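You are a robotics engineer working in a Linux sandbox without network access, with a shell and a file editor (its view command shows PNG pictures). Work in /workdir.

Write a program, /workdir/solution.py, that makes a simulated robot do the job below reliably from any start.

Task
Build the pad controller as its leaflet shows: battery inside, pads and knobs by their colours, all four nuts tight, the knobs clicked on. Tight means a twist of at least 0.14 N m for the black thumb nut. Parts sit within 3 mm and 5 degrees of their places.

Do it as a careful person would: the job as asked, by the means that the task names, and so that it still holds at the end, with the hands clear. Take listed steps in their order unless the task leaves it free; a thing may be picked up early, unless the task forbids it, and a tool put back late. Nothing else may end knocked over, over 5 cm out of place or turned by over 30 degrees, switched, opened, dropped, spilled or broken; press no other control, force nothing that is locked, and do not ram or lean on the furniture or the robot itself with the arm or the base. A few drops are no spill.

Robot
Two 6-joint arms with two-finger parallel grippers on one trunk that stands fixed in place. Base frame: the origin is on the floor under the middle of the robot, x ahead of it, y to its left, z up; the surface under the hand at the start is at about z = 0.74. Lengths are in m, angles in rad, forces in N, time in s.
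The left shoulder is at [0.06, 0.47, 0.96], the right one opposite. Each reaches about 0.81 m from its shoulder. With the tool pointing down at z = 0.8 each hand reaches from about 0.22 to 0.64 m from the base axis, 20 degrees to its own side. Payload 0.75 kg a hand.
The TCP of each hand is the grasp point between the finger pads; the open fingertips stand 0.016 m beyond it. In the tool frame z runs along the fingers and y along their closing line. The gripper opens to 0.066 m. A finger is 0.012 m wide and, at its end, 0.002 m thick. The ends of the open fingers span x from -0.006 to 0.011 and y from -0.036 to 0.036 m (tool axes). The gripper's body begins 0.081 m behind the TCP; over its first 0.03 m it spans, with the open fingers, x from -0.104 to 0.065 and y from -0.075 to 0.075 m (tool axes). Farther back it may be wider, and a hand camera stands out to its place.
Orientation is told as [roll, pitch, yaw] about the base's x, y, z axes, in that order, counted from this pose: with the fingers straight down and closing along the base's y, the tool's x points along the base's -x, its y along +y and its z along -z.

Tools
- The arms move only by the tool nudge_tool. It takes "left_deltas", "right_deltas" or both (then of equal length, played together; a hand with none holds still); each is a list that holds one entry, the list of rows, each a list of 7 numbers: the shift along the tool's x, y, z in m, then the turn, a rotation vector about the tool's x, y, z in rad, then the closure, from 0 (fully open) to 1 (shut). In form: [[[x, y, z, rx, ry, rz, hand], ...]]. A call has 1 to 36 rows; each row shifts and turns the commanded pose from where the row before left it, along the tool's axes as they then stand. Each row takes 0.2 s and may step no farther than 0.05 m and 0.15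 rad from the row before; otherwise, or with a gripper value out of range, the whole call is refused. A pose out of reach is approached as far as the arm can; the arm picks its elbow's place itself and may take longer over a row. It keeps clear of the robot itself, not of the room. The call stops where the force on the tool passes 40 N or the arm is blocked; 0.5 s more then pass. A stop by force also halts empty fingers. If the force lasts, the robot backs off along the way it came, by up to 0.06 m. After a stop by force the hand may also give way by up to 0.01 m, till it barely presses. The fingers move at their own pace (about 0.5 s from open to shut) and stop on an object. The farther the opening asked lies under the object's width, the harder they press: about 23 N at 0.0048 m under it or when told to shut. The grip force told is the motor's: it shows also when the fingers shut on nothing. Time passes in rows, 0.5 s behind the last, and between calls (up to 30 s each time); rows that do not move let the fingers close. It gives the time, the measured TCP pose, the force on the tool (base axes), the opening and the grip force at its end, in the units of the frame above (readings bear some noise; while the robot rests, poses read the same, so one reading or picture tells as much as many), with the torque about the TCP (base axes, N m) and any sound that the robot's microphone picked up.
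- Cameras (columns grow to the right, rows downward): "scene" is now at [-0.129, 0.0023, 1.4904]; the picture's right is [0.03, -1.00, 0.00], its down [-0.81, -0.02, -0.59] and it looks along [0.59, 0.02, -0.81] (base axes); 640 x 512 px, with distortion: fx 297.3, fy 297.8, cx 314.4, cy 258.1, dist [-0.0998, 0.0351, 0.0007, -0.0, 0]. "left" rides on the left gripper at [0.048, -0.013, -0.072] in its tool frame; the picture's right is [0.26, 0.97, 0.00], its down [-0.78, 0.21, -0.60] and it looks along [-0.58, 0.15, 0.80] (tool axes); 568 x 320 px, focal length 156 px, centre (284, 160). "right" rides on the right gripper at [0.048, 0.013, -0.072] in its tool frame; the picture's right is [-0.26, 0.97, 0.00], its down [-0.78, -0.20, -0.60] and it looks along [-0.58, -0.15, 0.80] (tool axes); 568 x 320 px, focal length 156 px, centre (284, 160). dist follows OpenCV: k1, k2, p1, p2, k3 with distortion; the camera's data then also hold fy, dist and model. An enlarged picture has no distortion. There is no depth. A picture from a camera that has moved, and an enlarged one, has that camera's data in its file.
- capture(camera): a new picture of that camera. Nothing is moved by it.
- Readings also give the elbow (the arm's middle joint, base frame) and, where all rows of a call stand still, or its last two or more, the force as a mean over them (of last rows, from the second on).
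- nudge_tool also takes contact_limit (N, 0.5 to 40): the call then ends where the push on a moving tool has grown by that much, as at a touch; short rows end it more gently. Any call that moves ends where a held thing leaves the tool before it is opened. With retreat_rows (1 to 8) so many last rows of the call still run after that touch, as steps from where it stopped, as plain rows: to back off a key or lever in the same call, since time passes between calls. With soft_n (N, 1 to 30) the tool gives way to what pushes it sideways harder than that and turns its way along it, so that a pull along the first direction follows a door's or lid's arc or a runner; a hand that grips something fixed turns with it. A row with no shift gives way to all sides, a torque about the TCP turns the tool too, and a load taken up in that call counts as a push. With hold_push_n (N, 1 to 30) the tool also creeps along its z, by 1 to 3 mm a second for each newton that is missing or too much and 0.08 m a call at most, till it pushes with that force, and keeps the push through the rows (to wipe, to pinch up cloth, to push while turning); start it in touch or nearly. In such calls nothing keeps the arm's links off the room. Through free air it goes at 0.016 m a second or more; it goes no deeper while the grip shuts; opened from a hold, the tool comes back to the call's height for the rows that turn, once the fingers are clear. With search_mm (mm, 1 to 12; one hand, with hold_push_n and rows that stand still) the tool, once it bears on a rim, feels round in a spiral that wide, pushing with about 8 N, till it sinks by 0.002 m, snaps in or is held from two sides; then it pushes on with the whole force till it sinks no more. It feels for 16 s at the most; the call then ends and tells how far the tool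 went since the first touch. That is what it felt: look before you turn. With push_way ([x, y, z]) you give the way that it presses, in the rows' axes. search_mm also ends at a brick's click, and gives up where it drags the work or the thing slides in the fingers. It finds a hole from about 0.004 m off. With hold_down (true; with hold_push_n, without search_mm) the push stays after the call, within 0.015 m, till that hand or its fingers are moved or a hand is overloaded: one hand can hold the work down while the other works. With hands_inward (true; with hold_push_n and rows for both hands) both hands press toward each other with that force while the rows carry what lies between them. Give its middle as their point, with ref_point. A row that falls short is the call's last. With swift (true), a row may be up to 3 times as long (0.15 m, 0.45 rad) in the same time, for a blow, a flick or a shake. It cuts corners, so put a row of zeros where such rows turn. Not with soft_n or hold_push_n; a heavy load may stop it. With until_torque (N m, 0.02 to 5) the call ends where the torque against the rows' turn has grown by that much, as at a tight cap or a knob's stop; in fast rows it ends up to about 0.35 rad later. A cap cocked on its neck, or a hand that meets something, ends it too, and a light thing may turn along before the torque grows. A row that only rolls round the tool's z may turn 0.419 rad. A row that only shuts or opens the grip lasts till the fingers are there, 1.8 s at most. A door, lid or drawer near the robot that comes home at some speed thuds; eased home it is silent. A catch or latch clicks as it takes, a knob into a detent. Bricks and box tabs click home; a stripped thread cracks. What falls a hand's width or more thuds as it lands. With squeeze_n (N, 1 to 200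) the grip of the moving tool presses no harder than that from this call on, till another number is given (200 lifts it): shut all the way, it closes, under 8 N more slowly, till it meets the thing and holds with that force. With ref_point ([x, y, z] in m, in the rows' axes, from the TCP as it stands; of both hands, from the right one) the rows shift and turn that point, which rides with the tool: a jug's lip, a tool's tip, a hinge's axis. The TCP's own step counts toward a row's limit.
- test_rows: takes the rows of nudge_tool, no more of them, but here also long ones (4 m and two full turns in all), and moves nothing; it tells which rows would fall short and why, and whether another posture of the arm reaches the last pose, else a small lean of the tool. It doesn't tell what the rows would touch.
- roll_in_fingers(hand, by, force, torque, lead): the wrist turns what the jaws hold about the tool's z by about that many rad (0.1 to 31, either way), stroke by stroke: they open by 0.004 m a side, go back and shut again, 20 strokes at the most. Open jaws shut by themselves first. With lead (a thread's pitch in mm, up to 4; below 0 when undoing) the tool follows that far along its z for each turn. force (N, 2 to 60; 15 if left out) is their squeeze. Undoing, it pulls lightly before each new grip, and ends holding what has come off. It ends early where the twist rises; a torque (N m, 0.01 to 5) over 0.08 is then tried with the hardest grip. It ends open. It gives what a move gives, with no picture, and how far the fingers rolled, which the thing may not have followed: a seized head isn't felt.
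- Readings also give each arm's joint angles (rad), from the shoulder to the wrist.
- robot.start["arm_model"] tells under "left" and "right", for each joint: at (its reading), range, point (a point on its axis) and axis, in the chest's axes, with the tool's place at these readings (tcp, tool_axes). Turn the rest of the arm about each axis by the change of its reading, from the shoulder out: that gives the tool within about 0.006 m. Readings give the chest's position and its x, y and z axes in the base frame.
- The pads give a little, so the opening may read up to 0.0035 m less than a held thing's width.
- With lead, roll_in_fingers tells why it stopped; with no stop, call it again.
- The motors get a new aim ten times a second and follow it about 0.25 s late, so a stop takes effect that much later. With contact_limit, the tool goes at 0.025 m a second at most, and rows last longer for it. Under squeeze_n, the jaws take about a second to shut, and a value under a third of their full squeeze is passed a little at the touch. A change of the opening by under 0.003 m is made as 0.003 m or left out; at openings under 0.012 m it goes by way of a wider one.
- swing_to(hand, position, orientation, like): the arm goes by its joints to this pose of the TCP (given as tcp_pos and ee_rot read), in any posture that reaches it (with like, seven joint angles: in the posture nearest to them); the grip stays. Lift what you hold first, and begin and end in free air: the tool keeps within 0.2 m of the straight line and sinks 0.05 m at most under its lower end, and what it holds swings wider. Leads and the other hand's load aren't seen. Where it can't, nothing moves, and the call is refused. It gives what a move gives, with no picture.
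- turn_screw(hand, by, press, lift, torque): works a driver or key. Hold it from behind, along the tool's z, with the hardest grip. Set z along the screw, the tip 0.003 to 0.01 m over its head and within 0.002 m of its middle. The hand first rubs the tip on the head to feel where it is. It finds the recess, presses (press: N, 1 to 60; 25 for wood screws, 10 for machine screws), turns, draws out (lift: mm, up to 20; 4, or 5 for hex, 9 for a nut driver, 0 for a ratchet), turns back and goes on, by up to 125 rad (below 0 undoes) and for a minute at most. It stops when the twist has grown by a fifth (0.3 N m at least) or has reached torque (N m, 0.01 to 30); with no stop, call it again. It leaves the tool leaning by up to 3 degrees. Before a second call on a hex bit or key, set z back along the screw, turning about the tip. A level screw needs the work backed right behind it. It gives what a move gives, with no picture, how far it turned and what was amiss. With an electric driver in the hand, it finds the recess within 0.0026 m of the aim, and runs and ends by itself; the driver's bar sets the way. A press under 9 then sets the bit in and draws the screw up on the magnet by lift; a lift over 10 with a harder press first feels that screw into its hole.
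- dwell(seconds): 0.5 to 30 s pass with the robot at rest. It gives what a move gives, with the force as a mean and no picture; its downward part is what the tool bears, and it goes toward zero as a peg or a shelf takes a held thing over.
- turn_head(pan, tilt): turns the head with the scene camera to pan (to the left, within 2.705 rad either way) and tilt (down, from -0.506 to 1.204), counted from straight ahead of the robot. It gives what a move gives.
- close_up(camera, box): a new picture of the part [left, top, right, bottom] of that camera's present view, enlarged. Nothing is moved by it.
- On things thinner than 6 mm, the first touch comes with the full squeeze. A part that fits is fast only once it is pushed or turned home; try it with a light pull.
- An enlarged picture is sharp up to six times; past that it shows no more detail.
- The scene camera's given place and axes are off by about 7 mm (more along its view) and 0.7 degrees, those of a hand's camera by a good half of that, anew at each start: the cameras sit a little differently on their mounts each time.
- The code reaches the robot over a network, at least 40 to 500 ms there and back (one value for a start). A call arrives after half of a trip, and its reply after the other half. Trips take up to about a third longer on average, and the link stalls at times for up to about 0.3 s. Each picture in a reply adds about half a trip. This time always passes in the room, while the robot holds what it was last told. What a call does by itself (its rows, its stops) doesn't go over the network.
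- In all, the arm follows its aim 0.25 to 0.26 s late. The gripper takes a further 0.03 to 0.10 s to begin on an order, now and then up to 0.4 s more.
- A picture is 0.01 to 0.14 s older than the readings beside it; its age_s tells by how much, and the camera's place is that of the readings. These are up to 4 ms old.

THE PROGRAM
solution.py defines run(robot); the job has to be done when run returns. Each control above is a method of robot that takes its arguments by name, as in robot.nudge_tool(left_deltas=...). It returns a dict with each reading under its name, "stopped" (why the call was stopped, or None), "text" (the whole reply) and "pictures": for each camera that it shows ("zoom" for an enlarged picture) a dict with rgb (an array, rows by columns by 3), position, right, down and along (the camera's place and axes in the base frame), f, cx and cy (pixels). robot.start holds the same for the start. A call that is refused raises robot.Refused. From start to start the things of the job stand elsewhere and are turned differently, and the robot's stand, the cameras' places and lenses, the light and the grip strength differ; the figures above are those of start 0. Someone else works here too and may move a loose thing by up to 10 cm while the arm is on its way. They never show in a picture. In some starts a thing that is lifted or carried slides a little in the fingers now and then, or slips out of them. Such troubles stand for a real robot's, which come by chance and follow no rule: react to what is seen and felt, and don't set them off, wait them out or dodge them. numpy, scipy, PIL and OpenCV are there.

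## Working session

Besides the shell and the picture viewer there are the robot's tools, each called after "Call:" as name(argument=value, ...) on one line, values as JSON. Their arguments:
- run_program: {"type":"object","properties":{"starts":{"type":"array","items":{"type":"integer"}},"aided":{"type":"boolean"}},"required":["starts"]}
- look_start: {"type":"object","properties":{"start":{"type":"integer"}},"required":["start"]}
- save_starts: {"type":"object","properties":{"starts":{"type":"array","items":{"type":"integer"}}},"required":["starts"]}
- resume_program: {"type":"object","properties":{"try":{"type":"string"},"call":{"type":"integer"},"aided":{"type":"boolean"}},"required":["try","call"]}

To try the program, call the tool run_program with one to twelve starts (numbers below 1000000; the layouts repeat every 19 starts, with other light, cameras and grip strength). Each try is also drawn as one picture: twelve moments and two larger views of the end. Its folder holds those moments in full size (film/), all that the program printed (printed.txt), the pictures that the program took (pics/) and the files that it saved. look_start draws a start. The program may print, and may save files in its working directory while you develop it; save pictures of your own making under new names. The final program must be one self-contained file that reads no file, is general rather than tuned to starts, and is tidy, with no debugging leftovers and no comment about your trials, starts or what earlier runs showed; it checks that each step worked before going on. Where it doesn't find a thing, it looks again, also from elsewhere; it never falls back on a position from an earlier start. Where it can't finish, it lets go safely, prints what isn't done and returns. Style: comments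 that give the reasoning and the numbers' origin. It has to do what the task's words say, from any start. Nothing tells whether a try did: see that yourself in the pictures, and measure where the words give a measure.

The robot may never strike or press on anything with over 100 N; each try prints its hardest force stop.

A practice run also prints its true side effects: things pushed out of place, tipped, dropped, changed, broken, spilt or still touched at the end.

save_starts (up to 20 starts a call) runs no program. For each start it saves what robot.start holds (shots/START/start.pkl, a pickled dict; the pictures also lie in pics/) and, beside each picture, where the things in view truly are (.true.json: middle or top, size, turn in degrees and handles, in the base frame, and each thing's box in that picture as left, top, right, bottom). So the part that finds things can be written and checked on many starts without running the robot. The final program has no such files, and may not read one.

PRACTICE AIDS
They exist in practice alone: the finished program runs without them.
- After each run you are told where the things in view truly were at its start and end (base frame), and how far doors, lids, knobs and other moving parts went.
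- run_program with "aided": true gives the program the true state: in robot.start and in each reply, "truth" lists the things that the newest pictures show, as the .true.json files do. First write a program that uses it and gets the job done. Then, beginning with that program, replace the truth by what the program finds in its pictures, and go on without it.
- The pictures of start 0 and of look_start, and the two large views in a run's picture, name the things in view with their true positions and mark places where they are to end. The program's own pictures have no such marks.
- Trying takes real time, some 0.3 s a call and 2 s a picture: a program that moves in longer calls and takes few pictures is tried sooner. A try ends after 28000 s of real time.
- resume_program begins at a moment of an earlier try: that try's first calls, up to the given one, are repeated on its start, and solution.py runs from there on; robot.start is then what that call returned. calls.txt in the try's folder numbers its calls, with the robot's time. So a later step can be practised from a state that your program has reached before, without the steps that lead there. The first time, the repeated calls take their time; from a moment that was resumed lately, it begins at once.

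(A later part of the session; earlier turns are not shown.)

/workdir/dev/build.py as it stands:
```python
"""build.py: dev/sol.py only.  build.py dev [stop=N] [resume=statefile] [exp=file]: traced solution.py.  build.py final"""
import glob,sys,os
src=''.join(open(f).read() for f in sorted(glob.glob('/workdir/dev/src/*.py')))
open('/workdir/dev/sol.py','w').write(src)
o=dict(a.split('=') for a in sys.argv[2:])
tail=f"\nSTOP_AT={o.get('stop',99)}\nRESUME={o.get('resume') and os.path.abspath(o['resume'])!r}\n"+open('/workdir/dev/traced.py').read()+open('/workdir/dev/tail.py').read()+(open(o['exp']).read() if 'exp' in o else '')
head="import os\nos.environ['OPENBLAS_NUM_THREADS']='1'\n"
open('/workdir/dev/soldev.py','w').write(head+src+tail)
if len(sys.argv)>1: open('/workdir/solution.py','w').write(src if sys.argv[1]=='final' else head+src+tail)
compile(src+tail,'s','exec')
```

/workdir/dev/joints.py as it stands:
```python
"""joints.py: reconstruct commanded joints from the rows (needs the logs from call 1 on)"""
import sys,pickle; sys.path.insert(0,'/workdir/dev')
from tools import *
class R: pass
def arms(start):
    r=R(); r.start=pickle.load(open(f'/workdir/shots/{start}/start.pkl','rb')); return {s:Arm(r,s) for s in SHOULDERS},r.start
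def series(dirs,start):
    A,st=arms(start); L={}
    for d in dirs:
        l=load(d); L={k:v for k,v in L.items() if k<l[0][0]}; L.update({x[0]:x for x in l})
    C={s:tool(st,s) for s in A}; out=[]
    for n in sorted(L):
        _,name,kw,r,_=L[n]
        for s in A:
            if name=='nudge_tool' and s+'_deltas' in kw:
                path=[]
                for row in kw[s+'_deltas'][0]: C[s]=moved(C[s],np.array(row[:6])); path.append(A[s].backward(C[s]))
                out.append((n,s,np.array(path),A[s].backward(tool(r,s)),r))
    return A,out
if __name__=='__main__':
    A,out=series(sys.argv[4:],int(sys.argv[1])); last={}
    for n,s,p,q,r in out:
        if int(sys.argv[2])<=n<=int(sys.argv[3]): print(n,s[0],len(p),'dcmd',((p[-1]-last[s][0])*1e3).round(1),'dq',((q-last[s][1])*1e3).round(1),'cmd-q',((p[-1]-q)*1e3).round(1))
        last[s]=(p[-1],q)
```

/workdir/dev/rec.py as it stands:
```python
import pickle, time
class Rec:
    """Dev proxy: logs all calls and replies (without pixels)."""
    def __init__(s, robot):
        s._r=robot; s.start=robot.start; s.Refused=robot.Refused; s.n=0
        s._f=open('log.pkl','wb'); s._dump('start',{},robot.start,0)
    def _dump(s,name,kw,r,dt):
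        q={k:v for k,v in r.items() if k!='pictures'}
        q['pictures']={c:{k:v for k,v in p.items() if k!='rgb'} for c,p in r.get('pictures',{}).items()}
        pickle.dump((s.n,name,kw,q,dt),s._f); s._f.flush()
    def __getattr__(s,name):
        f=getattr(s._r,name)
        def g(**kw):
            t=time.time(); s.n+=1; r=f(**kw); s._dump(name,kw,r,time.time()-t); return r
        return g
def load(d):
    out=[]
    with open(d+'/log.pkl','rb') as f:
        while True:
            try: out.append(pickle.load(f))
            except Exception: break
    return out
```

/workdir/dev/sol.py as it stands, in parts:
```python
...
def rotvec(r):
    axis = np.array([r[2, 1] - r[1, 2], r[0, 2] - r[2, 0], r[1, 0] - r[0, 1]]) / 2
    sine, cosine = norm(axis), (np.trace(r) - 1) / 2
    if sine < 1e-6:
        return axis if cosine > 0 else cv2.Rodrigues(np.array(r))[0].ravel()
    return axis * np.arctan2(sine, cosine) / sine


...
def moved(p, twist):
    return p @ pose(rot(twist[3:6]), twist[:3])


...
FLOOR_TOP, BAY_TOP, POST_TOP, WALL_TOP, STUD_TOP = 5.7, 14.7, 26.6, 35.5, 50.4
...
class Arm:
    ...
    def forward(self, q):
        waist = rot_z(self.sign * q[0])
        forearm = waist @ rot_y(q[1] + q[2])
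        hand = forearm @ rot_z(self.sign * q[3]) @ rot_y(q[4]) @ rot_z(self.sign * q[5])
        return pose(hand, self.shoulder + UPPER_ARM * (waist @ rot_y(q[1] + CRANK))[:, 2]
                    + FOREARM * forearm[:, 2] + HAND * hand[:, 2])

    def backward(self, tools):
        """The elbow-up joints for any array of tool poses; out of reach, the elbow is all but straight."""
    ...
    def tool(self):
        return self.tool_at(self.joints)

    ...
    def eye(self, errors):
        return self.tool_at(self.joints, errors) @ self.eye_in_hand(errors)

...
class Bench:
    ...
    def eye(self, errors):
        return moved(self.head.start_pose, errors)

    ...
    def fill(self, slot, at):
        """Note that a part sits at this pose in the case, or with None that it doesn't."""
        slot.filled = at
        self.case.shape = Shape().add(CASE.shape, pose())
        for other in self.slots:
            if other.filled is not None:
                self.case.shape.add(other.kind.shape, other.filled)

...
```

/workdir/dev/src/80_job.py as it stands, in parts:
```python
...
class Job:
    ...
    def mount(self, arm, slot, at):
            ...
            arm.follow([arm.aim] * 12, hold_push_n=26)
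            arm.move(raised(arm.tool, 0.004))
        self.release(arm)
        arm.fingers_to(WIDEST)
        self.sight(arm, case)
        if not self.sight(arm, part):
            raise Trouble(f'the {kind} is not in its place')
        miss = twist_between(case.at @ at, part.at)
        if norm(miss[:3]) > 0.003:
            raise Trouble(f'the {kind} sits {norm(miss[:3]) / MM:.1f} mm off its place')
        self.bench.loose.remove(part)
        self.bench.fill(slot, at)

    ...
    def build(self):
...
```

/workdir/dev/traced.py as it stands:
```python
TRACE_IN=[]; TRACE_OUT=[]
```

```bash
cd /workdir && grep -v "locate" runs/013_start0/trace.txt | cut -c1-170 | grep -E "sight left case|lower|sight left .* pad.* (2|3)[0-9]\.[0-9] y|TROU" | cut -c1-170; grep fit# runs/013_start0/trace.txt | grep sight | tail -4;  python dev/show.py runs/013_start0 2 900 22 23 24- 24
```

```text
 332    406     sight left case(372.7 -15.2 -0.9 y-180.0 t0.3) = True (373.1 -15.0 -0.8 y-179.8 t0.2) true-est [-4.1  9.   0.6] y-180.0 t0  
 345    417     lower left (314.7 -17.5 48.2 y-179.6 t0.4) 3.50 = 4.10 F[-2.2  2.4  7.3] tool(316.5 -17.8 52.3 y-179.6 t0.7) [3 calls] 
 349    420     sight left case(373.1 -15.0 -0.8 y-179.8 t0.2) = True (373.0 -15.3 -0.9 y-179.8 t0.2) true-est [-4.1  9.3  0.7] y-180.0 t0  
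 350    420     sight left blue pad(321.0 -17.7 31.7 y-179.8 t0.3) = True (319.5 -17.7 27.7 y-179.6 t0.4) true-est [-3.5  9.7  1.9] y-90.0 t0  
 362    441     sight left case(373.0 -15.3 -0.9 y-179.8 t0.2) = True (371.9 -15.4 -0.5 y180.0 t0.7) true-est [-3.2  9.4  0.3] y-180.0 t0  
 376    453     lower left (428.7 26.9 48.6 y-0.1 t7.5) 3.50 = 1.03 F[-0.4  1.3  5.4] tool(428.8 27.5 49.6 y0.1 t7.5) [3 calls] 
 380    456     sight left case(371.9 -15.4 -0.5 y180.0 t0.7) = True (372.2 -15.5 -0.8 y-180.0 t0.7) true-est [-3.4  9.3  0.6] y-180.0 t0  
 381    456     sight left blue pad(426.4 27.2 28.0 y0.2 t0.6) = True (426.2 27.8 27.7 y0.0 t0.3) true-est [-3.3 10.2  2. ] y-90.0 t0  
 393    470     sight left case(372.2 -15.5 -0.8 y-180.0 t0.7) = True (372.7 -15.2 -0.8 y-179.7 t0.3) true-est [-3.8  9.3  0.6] y-180.0 t0  
 401    477     lower left (390.1 32.2 47.6 y90.2 t9.9) 3.50 = 0.59 F[-1.   1.1  6.4] tool(390.2 32.6 48.2 y90.4 t9.9) [3 calls] 
 405    480     sight left case(372.7 -15.2 -0.8 y-179.7 t0.3) = True (372.9 -15.4 -1.2 y-179.9 t0.5) true-est [-4.   9.6  1. ] y-180.0 t0  
 406    480     sight left red pad(390.7 27.2 28.1 y90.4 t0.3) = True (390.6 27.1 27.9 y90.5 t0.2) true-est [-3.6 11.   1.7] y-179.0 t0  
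 418    493     sight left case(372.9 -15.4 -1.2 y-179.9 t0.5) = True (373.3 -15.5 -0.7 y-179.8 t0.4) true-est [-4.4  9.6  0.5] y-180.0 t0  
 432    505     lower left (355.0 30.9 49.4 y90.7 t2.0) 3.50 = 3.51 F[-0.9  2.3  7.7] tool(356.5 30.2 52.9 y90.8 t2.4) [3 calls] 
 436    509     sight left case(373.3 -15.5 -0.7 y-179.8 t0.4) = True (373.6 -16.1 -0.7 y-179.8 t0.4) true-est [-4.7 10.2  0.5] y-180.0 t0  
 437    509     sight left yellow pad(356.8 25.3 31.4 y90.4 t0.3) = True (356.5 23.6 33.4 y90.4 t0.5) true-est [-4.5 13.3 -3.7] y-89.0 t0  
 437    509     TROUBLE mount the yellow pad sits 6.1 mm off its place
 443    516   TROUBLE step no yellow pad is to be seen
 417    493       fit#21 sight_load s0.96 L108 d[ 0.1 -0.2  0.3 -1.1 -2.2 -0.5]
 418    493       fit#22 sight s0.67 L2444 d[-0.4 -0.   0.5 -0.   0.   0.2]
 436    509       fit#23 sight s0.78 L2736 d[-0.1  0.5 -0.1  0.1 -0.1  0. ]
 437    509       fit#24 sight s0.83 L132 d[-1.7  0.3  1.9 -0.3  0.3 -0.1]
```

View /tmp/a.png

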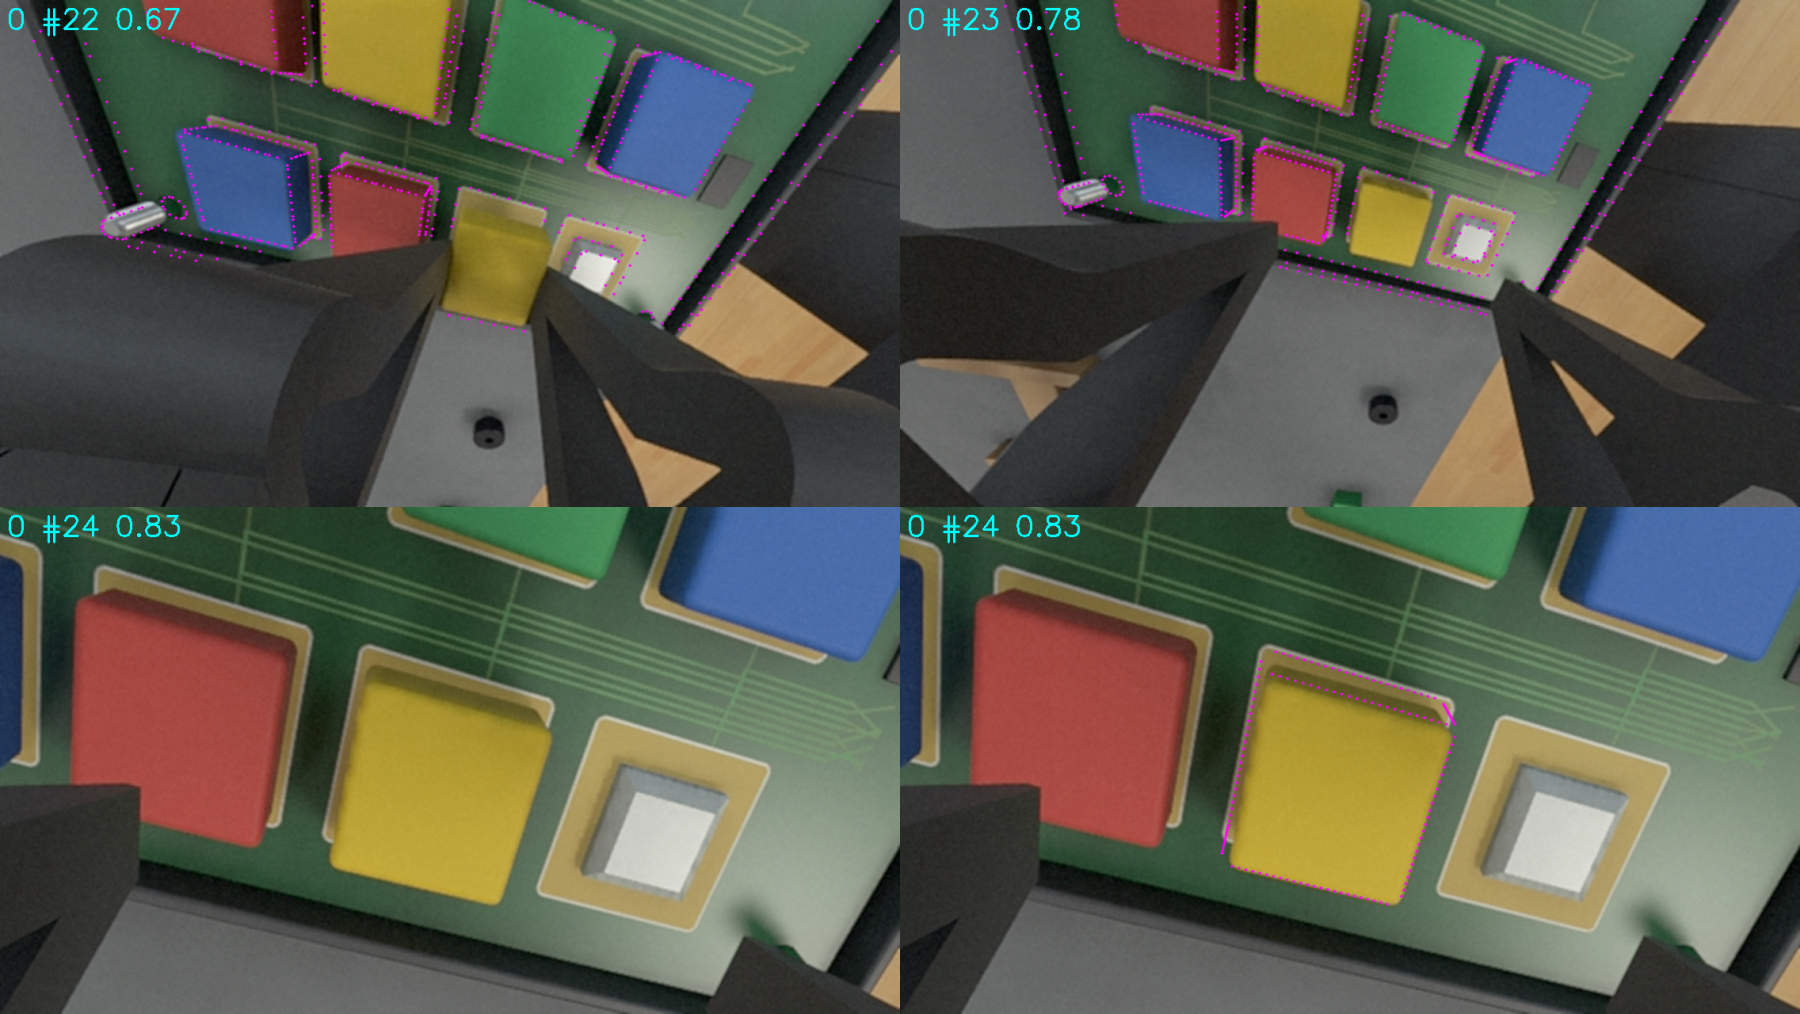

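```bash
cd /workdir && ls runs/013_start0 | grep state; cat > dev/exp/skip.py <<'E'

def experiment(job):
    job.bench.fill(job.bench.slots[8], job.bench.slots[8].at)
    job.build()
E
sed -i 's/if norm(miss\[:3\]) > 0.003:/if norm(miss[:3]) > 0.03:/' dev/src/80_job.py
python dev/build.py dev resume=runs/013_start0/state_0443_slot8.pkl exp=dev/exp/skip.py
```

```text
state_0319_slot5.pkl
state_0350_slot6.pkl
state_0381_slot7.pkl
state_0406_slot8.pkl
state_0443_slot8.pkl
```

Call:
resume_program(try="013_start0", call=443, aided=true)

```text
start 0: the program ran to its end; ended at 1127 s after 224 calls; force stops 0; side effects: none; picture: runs/014_start0/film.png
truly, at the start (base frame, m): pad controller case middle [0.54, -0.005, 0.765], turned -90.0 degrees; block battery middle [0.42, 0.005, 0.748], turned 113.0 degrees; green circuit board middle [0.477, 0.258, 0.768], turned 37.0 degrees; yellow drum pad middle [0.422, 0.118, 0.747], turned 8.0 degrees; green drum pad middle [0.318, 0.308, 0.747], turned -93.0 degrees; blue drum pad middle [0.287, 0.108, 0.747], turned -78.0 degrees; red drum pad middle [0.314, 0.25, 0.747], turned 108.0 degrees; green drum pad middle [0.35, 0.114, 0.747], turned 85.0 degrees; white face plate middle [0.574, -0.271, 0.759], turned -91.0 degrees; black thumb nut middle [0.393, -0.054, 0.747], turned 16.0 degrees; black thumb nut middle [0.381, -0.11, 0.747], turned 36.0 degrees; black thumb nut middle [0.359, -0.188, 0.747], turned -59.0 degrees; black thumb nut middle [0.457, -0.303, 0.747], turned 77.0 degrees; small orange knob middle [0.321, 0.018, 0.748], turned 103.0 degrees; small black knob middle [0.397, -0.24, 0.748], turned -150.0 degrees; small purple knob middle [0.286, -0.158, 0.748], turned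 51.0 degrees
truly, at the end (base frame, m): pad controller case middle [0.384, 0.015, 0.765], turned 174.0 degrees; green circuit board middle [0.384, 0.014, 0.779], turned 174.0 degrees; red drum pad middle [0.437, 0.007, 0.777], turned 174.0 degrees; yellow drum pad middle [0.402, 0.011, 0.777], turned -7.0 degrees; green drum pad middle [0.335, 0.062, 0.777], turned 84.0 degrees; blue drum pad middle [0.442, 0.051, 0.777], turned -96.0 degrees; blue drum pad middle [0.33, 0.018, 0.777], turned -96.0 degrees; red drum pad middle [0.406, 0.054, 0.777], turned 174.0 degrees; yellow drum pad middle [0.37, 0.058, 0.777], turned -96.0 degrees; green drum pad middle [0.366, 0.014, 0.777], turned 83.0 degrees; white face plate middle [0.385, 0.015, 0.778], turned 174.0 degrees; black thumb nut middle [0.476, 0.063, 0.791], turned -33.0 degrees; black thumb nut middle [0.474, 0.063, 0.806], turned 114.0 degrees; black thumb nut middle [0.192, -0.124, 0.053], turned -24.0 degrees; black thumb nut middle [0.292, -0.033, 0.786], turned 107.0 degrees; small orange knob middle [0.419, -0.168, 0.748], turned 73.0 degrees
Trying again, as the nut is not in its place.
Trying again, as the nut is not in its place.
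Trying again, as the nut is not in its place.
calls 667 pics 56 real 1035 cpu 13
```

```bash
cd /workdir && grep -v "locate" runs/014_start0/trace.txt | sed -n '/step slot plate/,$p' | head -90 | cut -c1-330
```

```text
 472    547 > step slot plate [0. 0.]
 472    547   next_move plate(575.0 -282.1 17.8 y-91.5 t0.0) (373.3 -16.0 35.6 y-179.9 t0.4) True = move right c0.8 lean0 at[ 0.  2. -2.] gy90 ->(373.3 -16.0 35.6 y-179.9 t0.4) True   
 472    547   > pick plate(575.0 -282.1 17.8 y-91.5 t0.0) move right c0.8 lean0 at[ 0.  2. -2.] gy90 ->(373.3 -16.0 35.6 y-179.9 t0.4)
 475    559       fit#7 sight s0.94 L2007 d[-0.1 -0.3  0.2  0.1  0.   0. ]
 475    559     sight right plate(575.0 -282.1 17.8 y-91.5 t0.0) = True (574.7 -282.0 18.0 y-91.5 t0.1) true-est [-0.7 11.  -0. ] y-91.0 t0  
 476    560     settle (580.7 -282.2 48.0 y-1.5 t0.1) 1.50 = 0.61   
 477    561     settle (580.7 -282.2 35.0 y-1.5 t0.1) 0.60 = 0.34   
 479    563     fingers_to 0 = . gap 6.1 tool(582.0 -281.5 30.9 y-1.5 t0.1)  
 481    564       fit#8 sight_load s0.94 L1338 d[-0.1  1.  -0.4  0.2 -0.  -0.2]
 481    564     sight_load right = None held tip-in-part [ 0.1  2.3 -2.7] up-in-tool [ 0.2 -0.1] gap 6.1 true-est [-0.9 11.   0.8] y-92.0 t0  
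 481    564   > mount right slot plate [0. 0.] (0.0 -0.0 -704.5 y0.0 t0.0)
 483    570       fit#9 sight_load s0.93 L1338 d[ 0.  -0.   0.  -0.   0.  -0.1]
 483    570     sight_load right = None held tip-in-part [ 0.   2.3 -2.7] up-in-tool [ 0.2 -0.1] gap 6.1 true-est [-2.9  8.8 -1.1] y-179.0 t1  
 484    570       fit#10 sight s0.82 L924 d[ 0.5 -2.   2.4  0.   0.3  0.1]
 484    570     sight right case(373.4 -15.7 0.1 y-179.9 t0.4) = True (372.2 -14.4 1.5 y-179.8 t0.4) true-est [-3.   8.5 -1.7] y-180.0 t0  
 486    572     settle (371.9 -20.9 70.2 y-89.5 t0.5) 1.20 arr(4, 3) = 0.69  [2 calls] 
 493    578     settle (371.9 -20.9 67.2 y-89.5 t0.5) 0.40 arr(4, 3) = 2.90  [7 calls] 
 496    580     lower right (371.9 -20.9 59.3 y-89.5 t0.5) 3.50 = 0.61 F[1.3 2.3 4.1] tool(371.6 -21.6 59.9 y-89.7 t0.6) [3 calls] 
 497    582     fingers_to 13.00 = . gap 13.1 tool(372.2 -22.0 60.2 y-89.5 t0.6)  
 499    584     fingers_to 66.00 = . gap 65.9 tool(373.3 -22.8 104.3 y-89.6 t0.8)  
 500    584       fit#11 sight s0.90 L1206 d[ 1.   0.4 -0.1  0.3  0.4  0.1]
 500    584     sight right case(372.2 -14.4 1.5 y-179.8 t0.4) = True (370.8 -15.1 1.1 y-179.7 t0.7) true-est [-1.5  9.  -1.3] y-180.0 t0  
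 501    584       fit#12 sight s0.95 L1315 d[  0.8   0.6 -10.3   0.3  -0.4  -0.1]
 501    584     sight right plate(371.7 -15.2 46.7 y-179.9 t0.5) = True (370.9 -15.7 36.3 y180.0 t0.1) true-est [-0.9  9.7  0.7] y-180.0 t0  
 501    584   > look_round 
 502    591     > survey 
 506    591     survey  = None case(372.3 -15.7 -0.1 y-180.0 t0.2); nut(457.6 -313.5 0.0 y0.0 t0.1); nut(360.7 -197.9 0.0 y-0.0 t0.0); nut(383.1 -120.4 -0.0 y-0.0 t0.0); orange knob(420.4 -178.7 -0.0 y0.0 t0.0); nut(320.3 160.7 -0.0 y0.0 t0.0); black knob(312.5 -112.3 -0.0 y0.0 t0.0); orange knob(321.6 -275.7 -0.0 y-0.0 t0.0); b
 506    591 > step slot nut [-86. -58.]
 506    591   next_move nut(320.3 160.7 -0.0 y0.0 t0.0) (458.3 42.4 37.2 y-180.0 t0.2) True = move left c0.3 lean0 at[-4.  0.  5.] gy0 ->(458.3 42.4 37.2 y30.0 t0.2) True   
 506    591   > pick nut(320.3 160.7 -0.0 y0.0 t0.0) move left c0.3 lean0 at[-4.  0.  5.] gy0 ->(458.3 42.4 37.2 y30.0 t0.2)
 508    598       fit#17 sight s0.97 L108 d[-0.1 -0.5 -0.  -0.1  0.5 -0. ]
 508    598     sight left nut(320.3 160.7 -0.0 y30.0 t0.0) = True (320.5 160.2 -0.0 y30.0 t0.5) true-est [-2.5 10.7 -0.5] y106.0 t0  
 510    600     settle (320.6 160.4 37.0 y30.0 t0.5) 1.50 = 1.08  [2 calls] 
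 512    601     settle (320.6 160.4 24.0 y30.0 t0.5) 0.60 = 0.64  [2 calls] 
 514    603     fingers_to 0 = . gap 19.5 tool(321.0 159.4 22.0 y30.2 t0.4)  
 516    604       fit#18 sight_load s1.00 L76 d[-0.1  0.  -0.4  0.1  0.6  0.2]
 516    604     sight_load left = None held tip-in-part [-4.  -0.   6.4] up-in-tool [-0.8 -0.3] gap 19.5 true-est [-3.1 10.6  0.9] y106.0 t0  
 516    604   > mount left slot nut [-86. -58.] (-86.0 -58.0 -702.5 y-150.0 t0.0)
 518    607       fit#19 sight_load s0.90 L76 d[-0.1 -0.1  0.  -0.3  0.2  0. ]
 518    607     sight_load left = None held tip-in-part [-4.   0.   6.3] up-in-tool [-1.1  0. ] gap 19.5 true-est [-2.1 11.2  1.1] y105.0 t1  
 519    607       fit#20 sight s0.73 L1042 d[-0.2  0.3 -0.2  0.6  1.  -0.2]
 519    607     sight left case(372.3 -15.7 -0.1 y-180.0 t0.2) = True (372.5 -16.0 -0.3 y179.8 t1.3) true-est [-3.1  9.7  0.2] y-180.0 t0  
 520    608     settle (457.5 42.4 78.1 y29.7 t1.9) 1.20 arr(4, 3) = 0.82   
 527    614     settle (457.5 42.4 75.1 y29.7 t1.9) 0.40 arr(4, 3) = 0.63  [7 calls] 
 529    615     lower left (457.5 42.4 69.1 y29.7 t1.9) 3.50 = 3.02 F[-2.6  2.3  8.7] tool(458.3 43.1 72.1 y30.0 t2.1) [2 calls] 
 530    675     !! roll_in_fingers the grip shut on nothing {'fingers rolled': 4.712, 'strokes': 4}
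 531    676     fingers_to 13.00 = . gap 13.1 tool(456.7 39.2 74.6 y-59.3 t1.4)  
 533    678     fingers_to 66.00 = . gap 65.6 tool(465.9 43.3 126.8 y-59.0 t2.4)  
 534    678       fit#21 sight s0.74 L2916 d[-0.5 -1.3 -0.1 -0.6  0.3  0.7]
 534    678     sight left case(372.5 -16.0 -0.3 y179.8 t1.3) = True (373.1 -14.7 -0.4 y-179.5 t1.3) true-est [-3.6 10.6  0.2] y-179.0 t0  
 535    678       fit#22 sight s0.51 L106 d[-4.5  6.4 -0.4 -0.1 -0.3  0. ]
 535    678     sight left nut(454.8 37.1 52.3 y-59.3 t1.0) = False (454.8 37.1 52.3 y-59.3 t1.0) true-est [ 0.3 18.  -7.8] y-142.0 t0  
 535    678     TROUBLE mount the nut is not in its place
 535    678 > recover 
 535    678   > look_round 
 536    682     > survey 
 540    682     survey  = None case(372.2 -14.7 -0.3 y-179.6 t0.3); nut(457.6 -313.5 0.0 y0.0 t0.1); nut(360.7 -197.9 0.0 y-0.0 t0.0); nut(383.1 -120.4 -0.0 y-0.0 t0.0); orange knob(420.4 -178.7 -0.0 y0.0 t0.0); black knob(312.5 -112.3 -0.0 y-0.0 t0.0); orange knob(321.6 -275.7 -0.0 y-0.0 t0.0); black knob(398.5 -250.6 0.0 y0.0 
 540    682 > step slot nut [-86. -58.]
 540    682   by_way_of nut(383.1 -120.4 -0.0 y-0.0 t0.0) (457.8 44.1 36.9 y-179.6 t0.3) True = move right c1.5 lean20 at[-1.4  0.   6.7] gy0 ->(300.0 100.0 0.0 y-90.0 t0.0)   
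 540    682   next_move nut(383.1 -120.4 -0.0 y-0.0 t0.0) (457.8 44.1 36.9 y-179.6 t0.3) True = move right c1.5 lean20 at[-1.4  0.   6.7] gy0 ->(300.0 100.0 0.0 y-90.0 t0.0) False   
 540    682   > pick nut(383.1 -120.4 -0.0 y-0.0 t0.0) move right c1.5 lean20 at[-1.4  0.   6.7] gy0 ->(300.0 100.0 0.0 y-90.0 t0.0)
 542    689       fit#27 sight s0.99 L70 d[ 0.1 -0.4  0.9 -0.7 -0.4  0. ]
 542    689     sight right nut(383.1 -120.4 -0.0 y-60.0 t0.0) = True (382.8 -120.6 0.9 y-60.0 t0.8) true-est [-1.9 10.5 -1.4] y36.0 t0  
 543    690     settle (386.9 -127.2 37.3 y-60.1 t19.6) 1.50 = 0.30   
 548    694     settle (386.9 -127.2 24.3 y-60.1 t19.6) 0.60 = 0.93  [5 calls] 
 550    696     fingers_to 0 = . gap 19.8 tool(386.5 -125.7 22.5 y-60.3 t19.8)  
 552    697       fit#28 sight_load s0.75 L60 d[-0.9  0.1  0.2 -0.3  0.4  0.2]
 552    697     sight_load right = None held tip-in-part [-2.1 -0.2  7.7] up-in-tool [19.9  0.8] gap 19.8 true-est [-1.4 10.3 -1.1] y37.0 t1  
 552    697   > set_down right (300.0 100.0 0.0 y-90.0 t0.0)
 554    702       fit#29 sight_load s0.76 L60 d[-0.  -0.  -0.  -0.1  0.2 -0. ]
 554    702     sight_load right = None held tip-in-part [-2.1 -0.1  7.7] up-in-tool [19.7  0.9] gap 19.8 true-est [-1.6  9.5 -1. ] y6.0 t1  
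 556    703     settle (299.6 92.9 25.5 y-90.3 t19.7) 2.00 = 0.83  [2 calls] 
 557    704     lower right (299.6 92.9 21.5 y-90.3 t19.7) 2.00 = 0.66 F[ 0.7 -0.1  4.6] tool(299.2 93.5 22.1 y-90.3 t19.9)  
 558    705     fingers_to 30.80 = . gap 30.7 tool(299.0 93.9 22.1 y-90.5 t20.0)  
 560    708     fingers_to 40.00 = . gap 39.7 tool(299.1 93.6 63.6 y-90.4 t19.8)  
 561    708       fit#30 sight s0.95 L70 d[-0.2 -0.1  0.4 -0.4 -0.3  0. ]
 561    708     sight right nut(299.6 100.6 0.7 y-90.0 t0.2) = True (299.5 100.8 1.1 y-90.0 t0.5) true-est [-1.6 10.2 -1.6] y6.0 t0  
 561    708   next_move nut(299.5 100.8 1.1 y-90.0 t0.5) (457.8 44.1 36.9 y-179.6 t0.3) True = move left c0.2 lean0 at[-4.  0.  5.] gy0 ->(457.8 44.1 36.9 y30.4 t0.3) True   
 561    708   > pick nut(299.5 100.8 1.1 y-90.0 t0.5) move left c0.2 lean0 at[-4.  0.  5.] gy0 ->(457.8 44.1 36.9 y30.4 t0.3)
 564    720       fit#31 sight s0.94 L101 d[ 0.6 -1.2 -1.3  0.   0.3  0. ]
 564    720     sight left nut(299.5 100.8 1.1 y30.0 t0.5) = True (300.6 100.1 -0.1 y30.0 t0.9) true-est [-2.7 10.9 -0.4] y6.0 t0  
 565    721     settle (300.9 100.2 36.9 y30.0 t0.9) 1.50 = 0.52   
 570    725     settle (300.9 100.2 23.9 y30.0 t0.9) 0.60 = 0.83  [5 calls] 
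 572    727     fingers_to 0 = . gap 19.8 tool(303.1 99.8 21.3 y30.0 t0.6)  
 574    728       fit#32 sight_load s0.93 L89 d[ 0.3  0.  -0.4  0.1  0.5 -0.4]
 574    728     sight_load left = None held tip-in-part [-2.6 -0.1  5.8] up-in-tool [-0.8 -0.4] gap 19.8 true-est [-2.8 10.4  0.9] y7.0 t0  
 574    728   > mount left slot nut [-86. -58.] (-86.0 -58.0 -702.5 y-150.0 t0.0)
 576    731       fit#33 sight_load s0.76 L88 d[-0.3 -0.   0.6  0.3 -0.9 -0.1]
 576    731     sight_load left = None held tip-in-part [-2.3  0.   5.2] up-in-tool [ 0.1 -0.7] gap 19.8 true-est [-2.1 11.3  0.1] y8.0 t1  
 577    731       fit#34 sight s0.72 L1018 d[-0.6  0.3 -0.2  0.9  1.2 -0.2]
```

```bash
cd /workdir && cat > /tmp/r.py <<'E'
import sys; sys.path.insert(0,'dev')
from rec import load
L=load(sys.argv[1]); first=True
for i,(n,name,kw,r,dt) in enumerate(L):
    if name=='roll_in_fingers':
        h=kw['hand']; p=[x[3] for x in L[:i] if h+'_tcp_pos' in x[3]][-1]
        print(n,kw,f'real {dt:.0f}','sim',round(r['time']-p['time']),'| before',p[h+'_tcp_pos'],p[h+'_ee_rot'],p[h+'_joint angles'][-1],'after',r[h+'_tcp_pos'],r[h+'_ee_rot'],r[h+'_joint angles'][-1],r[h+'_finger_gap'],r['stopped'],r.get('fingers rolled'),r.get('strokes'))
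        if first: print(r['text'][:1500]); first=False
E
python /tmp/r.py runs/014_start0; grep -E "lower|TROUBLE|roll_in|sight (left|right) nut.* [345][0-9]\.[0-9] y" runs/014_start0/trace.txt | cut -c1-200 | tail -18
```

```text
530 {'hand': 'left', 'by': 31, 'torque': 0.2, 'lead': 1} real 103 sim 59 | before [0.4556, 0.0533, 0.8121] [-0.002, -0.07, 0.475] 1.326 after [0.4517, 0.0473, 0.8147] [0.059, 0.005, -1.084] -0.227 0.0 the grip shut on nothing 4.712 4
time: 674.8
left_tcp_pos: [0.4517, 0.0473, 0.8147]
left_ee_rot: [0.059, 0.005, -1.084]
left_contact_force: [-1.4, 0.8, 1.2]
left_mean force: [-1.81, -0.46, 2.58]
left_torque: [0.07, 0.03, 0.01]
left_finger_gap: 0.0
left_grip_force: 8.6
left_joint angles: [0.845, 0.974, 0.0, 0.815, -0.061, 1.344, -0.227]
left_elbow: [0.2469, 0.26, 1.0789]
right_tcp_pos: [0.3593, -0.4614, 1.0059]
right_ee_rot: [-0.012, 0.0, -0.009]
right_contact_force: [0.2, -0.2, 0.4]
right_mean force: [0.28, -0.04, -0.04]
right_torque: [0.0, 0.05, -0.06]
right_finger_gap: 0.0659
right_grip_force: 0.1
right_joint angles: [0.037, -0.178, 0.0, 1.95, -0.012, 1.37, 0.047]
right_elbow: [0.0648, -0.4702, 1.2661]
chest position: [0.0001, -0.0, 0.9599]
chest axes: [[1.0, 0.0, 0.0001], [0.0, 1.0, 0.0], [-0.0001, 0.0, 1.0]]
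head pan, tilt: [0.0, 0.878]
fingers rolled: 4.712
strokes: 4
stopped: the grip shut on nothing
593 {'hand': 'left', 'by': 31, 'torque': 0.2, 'lead': 1} real 84 sim 38 | before [0.4549, 0.0569, 0.8136] [-0.019, -0.047, 0.484] 1.316 after [0.4546, 0.0556, 0.8115] [-0.054, -0.045, 2.391] -3.058 0.0198 the arm has no room for the strokes 4.416 5
619 {'hand': 'right', 'by': 31, 'torque': 0.2, 'lead': 1} real 142 sim 68 | before [0.2875, -0.0649, 0.8107] [0.002, -0.054, -2.616] -2.634 after [0.2868, -0.0682, 0.8074] [-0.052, -0.035, -1.547] 2.576 0.0659 None 17.802 6
620 {'hand': 'right', 'by': 31, 'torque': 0.2, 'lead': 1} real 145 sim 64 | before [0.2868, -0.0682, 0.8074] [-0.052, -0.035, -1.547] 2.576 after [0.2861, -0.0701, 0.8047] [-0.054, -0.037, -1.518] 2.548 0.0518 None 15.708 6
621 {'hand': 'right', 'by': 31, 'torque': 0.2, 'lead': 1} real 134 sim 78 | before [0.2861, -0.0701, 0.8047] [-0.054, -0.037, -1.518] 2.548 after [0.2876, -0.0694, 0.7969] [-0.036, 0.057, -0.021] 1.037 0.0659 the twist at the wrist rose to the torque asked for 4.869 5
657 {'hand': 'right', 'by': 31, 'torque': 0.2, 'lead': 1} real 105 sim 53 | before [0.2871, -0.0545, 0.8163] [0.016, -0.01, -2.628] -2.578 after [0.2387, -0.0794, 0.7588] [-0.042, -0.056, -1.552] 2.676 0.0 the grip shut on nothing 5.236 2
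 496    580     lower right (371.9 -20.9 59.3 y-89.5 t0.5) 3.50 = 0.61 F[1.3 2.3 4.1] tool(371.6 -21.6 59.9 y-89.7 t0.6) [3 calls] 
 529    615     lower left (457.5 42.4 69.1 y29.7 t1.9) 3.50 = 3.02 F[-2.6  2.3  8.7] tool(458.3 43.1 72.1 y30.0 t2.1) [2 calls] 
 530    675     !! roll_in_fingers the grip shut on nothing {'fingers rolled': 4.712, 'strokes': 4}
 535    678     sight left nut(454.8 37.1 52.3 y-59.3 t1.0) = False (454.8 37.1 52.3 y-59.3 t1.0) true-est [ 0.3 18.  -7.8] y-142.0 t0  
 535    678     TROUBLE mount the nut is not in its place
 557    704     lower right (299.6 92.9 21.5 y-90.3 t19.7) 2.00 = 0.66 F[ 0.7 -0.1  4.6] tool(299.2 93.5 22.1 y-90.3 t19.9)  
 592    743     lower left (458.7 45.6 67.7 y30.6 t2.4) 3.50 = 6.10 F[ 0.1  1.  28.9] tool(457.9 46.7 73.8 y30.5 t2.2) [2 calls] 
 593    781     !! roll_in_fingers the arm has no room for the strokes {'fingers rolled': 4.416, 'strokes': 5}
 598    784     sight left nut(458.3 44.7 50.3 y139.0 t2.4) = True (457.9 45.1 52.3 y139.0 t2.0) true-est [-5.1 12.1  6.2] y122.0 t0  
 618    816     lower right (287.3 -72.7 69.0 y-149.7 t2.5) 3.50 = -0.20 F[ 0.6 -0.3  3.1] tool(287.6 -73.1 68.8 y-149.7 t2.8) [2 calls] 
 619    884     !! roll_in_fingers None {'fingers rolled': 17.802, 'strokes': 6}
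 620    948     !! roll_in_fingers None {'fingers rolled': 15.708, 'strokes': 6}
 621   1026     !! roll_in_fingers the twist at the wrist rose to the torque asked for {'fingers rolled': 4.869, 'strokes': 5}
 626   1029     sight right nut(286.6 -77.9 32.7 y-0.1 t5.9) = False (286.6 -77.9 32.7 y-0.1 t5.9) true-est [-2.4 24.9  5.8] y109.0 t0  
 626   1029     TROUBLE mount the nut is not in its place
 656   1063     lower right (286.6 -63.3 69.0 y-150.4 t0.3) 3.50 = 5.37 F[-1.6 -1.8 15.2] tool(287.0 -62.6 74.4 y-150.3 t0.2) [2 calls] 
 657   1116     !! roll_in_fingers the grip shut on nothing {'heard': 'thud', 'fingers rolled': 5.236, 'strokes': 2}
 662   1120     TROUBLE mount the nut is not in its place
```

View /workdir/runs/014_start0/film.png

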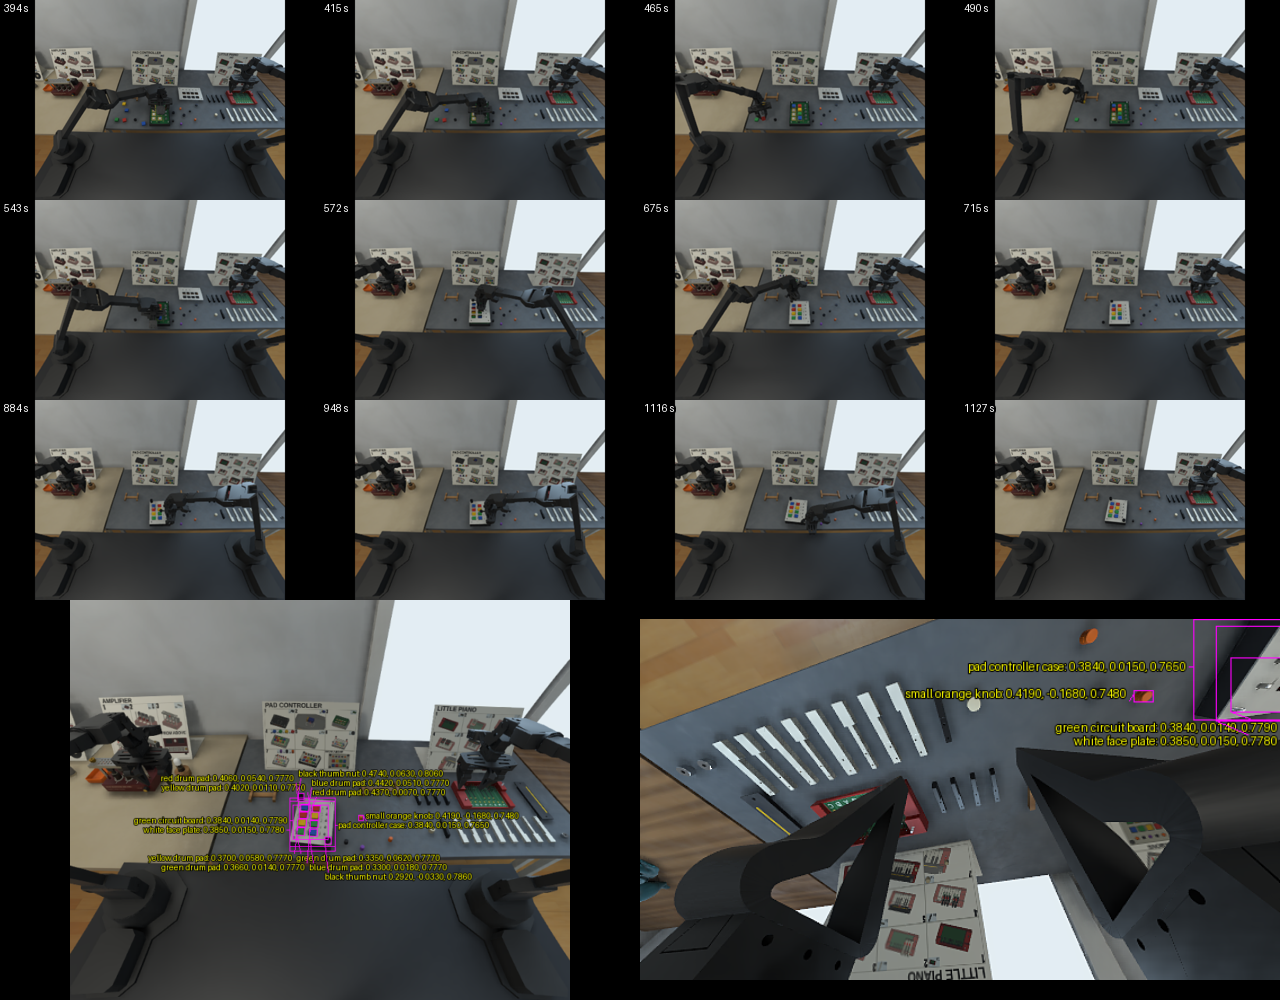

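```bash
cd /workdir
R="runs/010_start0 runs/011_start0 runs/013_start0 runs/014_start0"; python dev/build.py; for w in battery nut pad; do python dev/refit.py $w $R; done
cat > /tmp/s.py <<'E'
import sys; sys.path.insert(0,'/workdir/dev')
from joints import *
A,st=arms(0)
# stiffness: consecutive calls, change of (cmd-q) against change of the joint torque
X=[];Y=[]
for d in ('runs/011_start0','runs/013_start0','runs/014_start0'):
    last={}
    for n,name,kw,r,_ in load(d):
        if name=='roll_in_fingers': last={}
        if name!='nudge_tool': continue
        s='left' if 'left_deltas' in kw else 'right'; a=A[s]; T=tool(r,s); q=a.backward(T)
        J=np.array([np.r_[a.forward(q+e)[:3,3]-T[:3,3],rotvec(a.forward(q+e)[:3,:3]@T[:3,:3].T)] for e in 1e-5*np.eye(6)])/1e-5
        tau=J@np.r_[r[s+'_contact_force'],r[s+'_torque']]
        rows=kw[s+'_deltas'][0]
        if s in last and len(rows)==1:
            T0,q0,tau0=last[s]; dc=a.backward(moved(T0,np.array(rows[0][:6])))-q0
            X.append(dc-(q-q0)); Y.append(-(tau-tau0))
        last[s]=(T,q,tau)
X=np.array(X);Y=np.array(Y); print(len(X))
for j in range(6): print(j,'K',(X[:,j]@Y[:,j])/(X[:,j]@X[:,j]),(Y[:,j]@Y[:,j])/(X[:,j]@Y[:,j]),'sd',X[:,j].std(),Y[:,j].std())
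E
python /tmp/s.py
```

```text
3
{'l': (44.66, 0.11), 'w': (26.18, 0.07), 'g': (-11.85, 0.09)}
[ 0.48 -0.07 -0.44]
8
{'d': (20.96, 0.18), 'z0': (2.42, 1.08), 'h': (13.62, 0.99), 'bore': (6.69, 0.06)}
[-0.52 -0.42 -0.19  0.07 -0.03 -0.35  0.78  0.61]
8
{'w': (25.78, 0.05), 'h': (15.0, 0.1), 'r': (1.48, 0.09)}
[-0.23 -0.38 -0.58 -0.5   0.32  0.27  0.78  0.29]
273
0 K 16.444850659914984 1723.905844109722 sd 0.002936240445641305 0.4945880529044337
1 K 19.27520832965967 491.6906281523208 sd 0.015899951602397006 1.5415507607638674
2 K 166.09222745945112 345.8749290331198 sd 0.008306490968097468 1.9912098356616317
3 K 4.597880195525111 361.7476608034259 sd 0.003953571524922435 0.1612661442905436
4 K -20.381643897266404 -2985.351615967945 sd 0.005718738880800519 1.4106525476687057
5 K 0.744100219276097 110.3978463060283 sd 0.0038607468888282384 0.034991901537938346
```

```bash
cd /workdir && cat > /tmp/s.py <<'E'
import sys; sys.path.insert(0,'/workdir/dev')
from joints import *
A,st=arms(0)
for d in ('runs/007_start0','runs/008_start0','runs/005_start0','runs/004_start0'):
    try: L=load(d)
    except Exception: continue
    C={s:tool(st,s) for s in A}; k=0
    for n,name,kw,r,_ in L:
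        if name!='nudge_tool': continue
        for s in A:
            if s+'_deltas' not in kw: continue
            a=A[s]; T=tool(r,s); q=a.backward(T)
            for row in kw[s+'_deltas'][0]: C[s]=moved(C[s],np.array(row[:6]))
            J=np.array([np.r_[a.forward(q+e)[:3,3]-T[:3,3],rotvec(a.forward(q+e)[:3,:3]@T[:3,:3].T)] for e in 1e-5*np.eye(6)])/1e-5
            tau=J@np.r_[r[s+'_contact_force'],r[s+'_torque']]
            if T[2,3]<0.765 and k<14: k+=1; print(d[5:8],n,s[0],r[s+'_contact_force'],'tau',tau.round(2),'q-c',((q-a.backward(C[s]))*1e3).round(0),r['stopped'],[x for x in kw if 'delt' not in x])
E
python /tmp/s.py
```

```text
008 84 l [1.1, 0.0, 2.1] tau [ 0.03 -0.75 -0.66  0.   -0.04  0.  ] q-c [-1003.    66.   592.   -29.  -669. -1018.] None []
008 85 l [0.7, -0.8, 2.4] tau [ 0.31 -0.79 -0.53  0.06  0.02 -0.02] q-c [-1003.    77.   582.   -30.  -669. -1017.] None []
008 86 l [-1.8, 0.5, 9.1] tau [-0.24 -2.48 -0.42 -0.07  0.61  0.02] q-c [-1004.    79.   573.   -30.  -663. -1017.] None []
008 87 l [-10.7, -1.3, 28.1] tau [ 0.14 -7.01  0.69  0.    2.51 -0.02] q-c [-1005.    74.   564.   -29.  -652. -1018.] None []
008 89 l [-2.2, 0.8, 4.6] tau [-0.37 -1.27  0.08 -0.1   0.3   0.03] q-c [-1006.    38.   511.   -33.  -545. -1014.] stopped in row 7 (left hand): the force on the tool changed by as much as was asked; the commanded pose now lies on the row's line, as far along as the tool got ['contact_limit']
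008 90 l [-4.3, 0.1, 2.6] tau [-0.16 -0.14  1.38 -0.03  0.73 -0.  ] q-c [-1006.    38.   511.   -33.  -545. -1014.] None []
008 93 l [1.6, 0.3, 1.9] tau [-0.06 -0.86 -0.94 -0.01 -0.22  0.01] q-c [-1005.    32.   534.   -31.  -574. -1016.] None []
008 94 l [-7.1, -1.2, 22.3] tau [ 0.22 -5.89 -0.12  0.03  1.69 -0.03] q-c [-1005.    57.   535.   -31.  -602. -1016.] None ['hold_push_n']
008 95 l [-6.2, -1.4, 23.1] tau [ 0.29 -6.35 -0.65  0.09  1.51  0.  ] q-c [-1005.    57.   535.   -31.  -602. -1016.] None []
008 103 l [0.3, 0.2, 3.0] tau [-0.15 -1.34 -0.57 -0.11  0.19 -0.03] q-c [  14.  389. -322.  -35.  -66.    5.] None []
008 104 l [0.1, -1.0, 2.0] tau [ 0.25 -1.06 -0.68  0.07 -0.04  0.01] q-c [  14.  389. -327.  -35.  -64.    5.] None []
008 105 l [-1.6, 2.6, 10.2] tau [-0.12 -4.38 -1.23 -0.06  0.81 -0.01] q-c [  13.  386. -332.  -36.  -57.    5.] None []
008 106 l [-5.4, 5.8, 16.2] tau [ 0.46 -6.34 -0.86  0.14  1.88 -0.01] q-c [  13.  379. -338.  -36.  -43.    5.] None []
008 107 l [-8.4, 12.0, 25.2] tau [-0.24 -9.46 -0.55 -0.09  3.31  0.03] q-c [  12.  370. -341.  -35.  -32.    4.] None []
```

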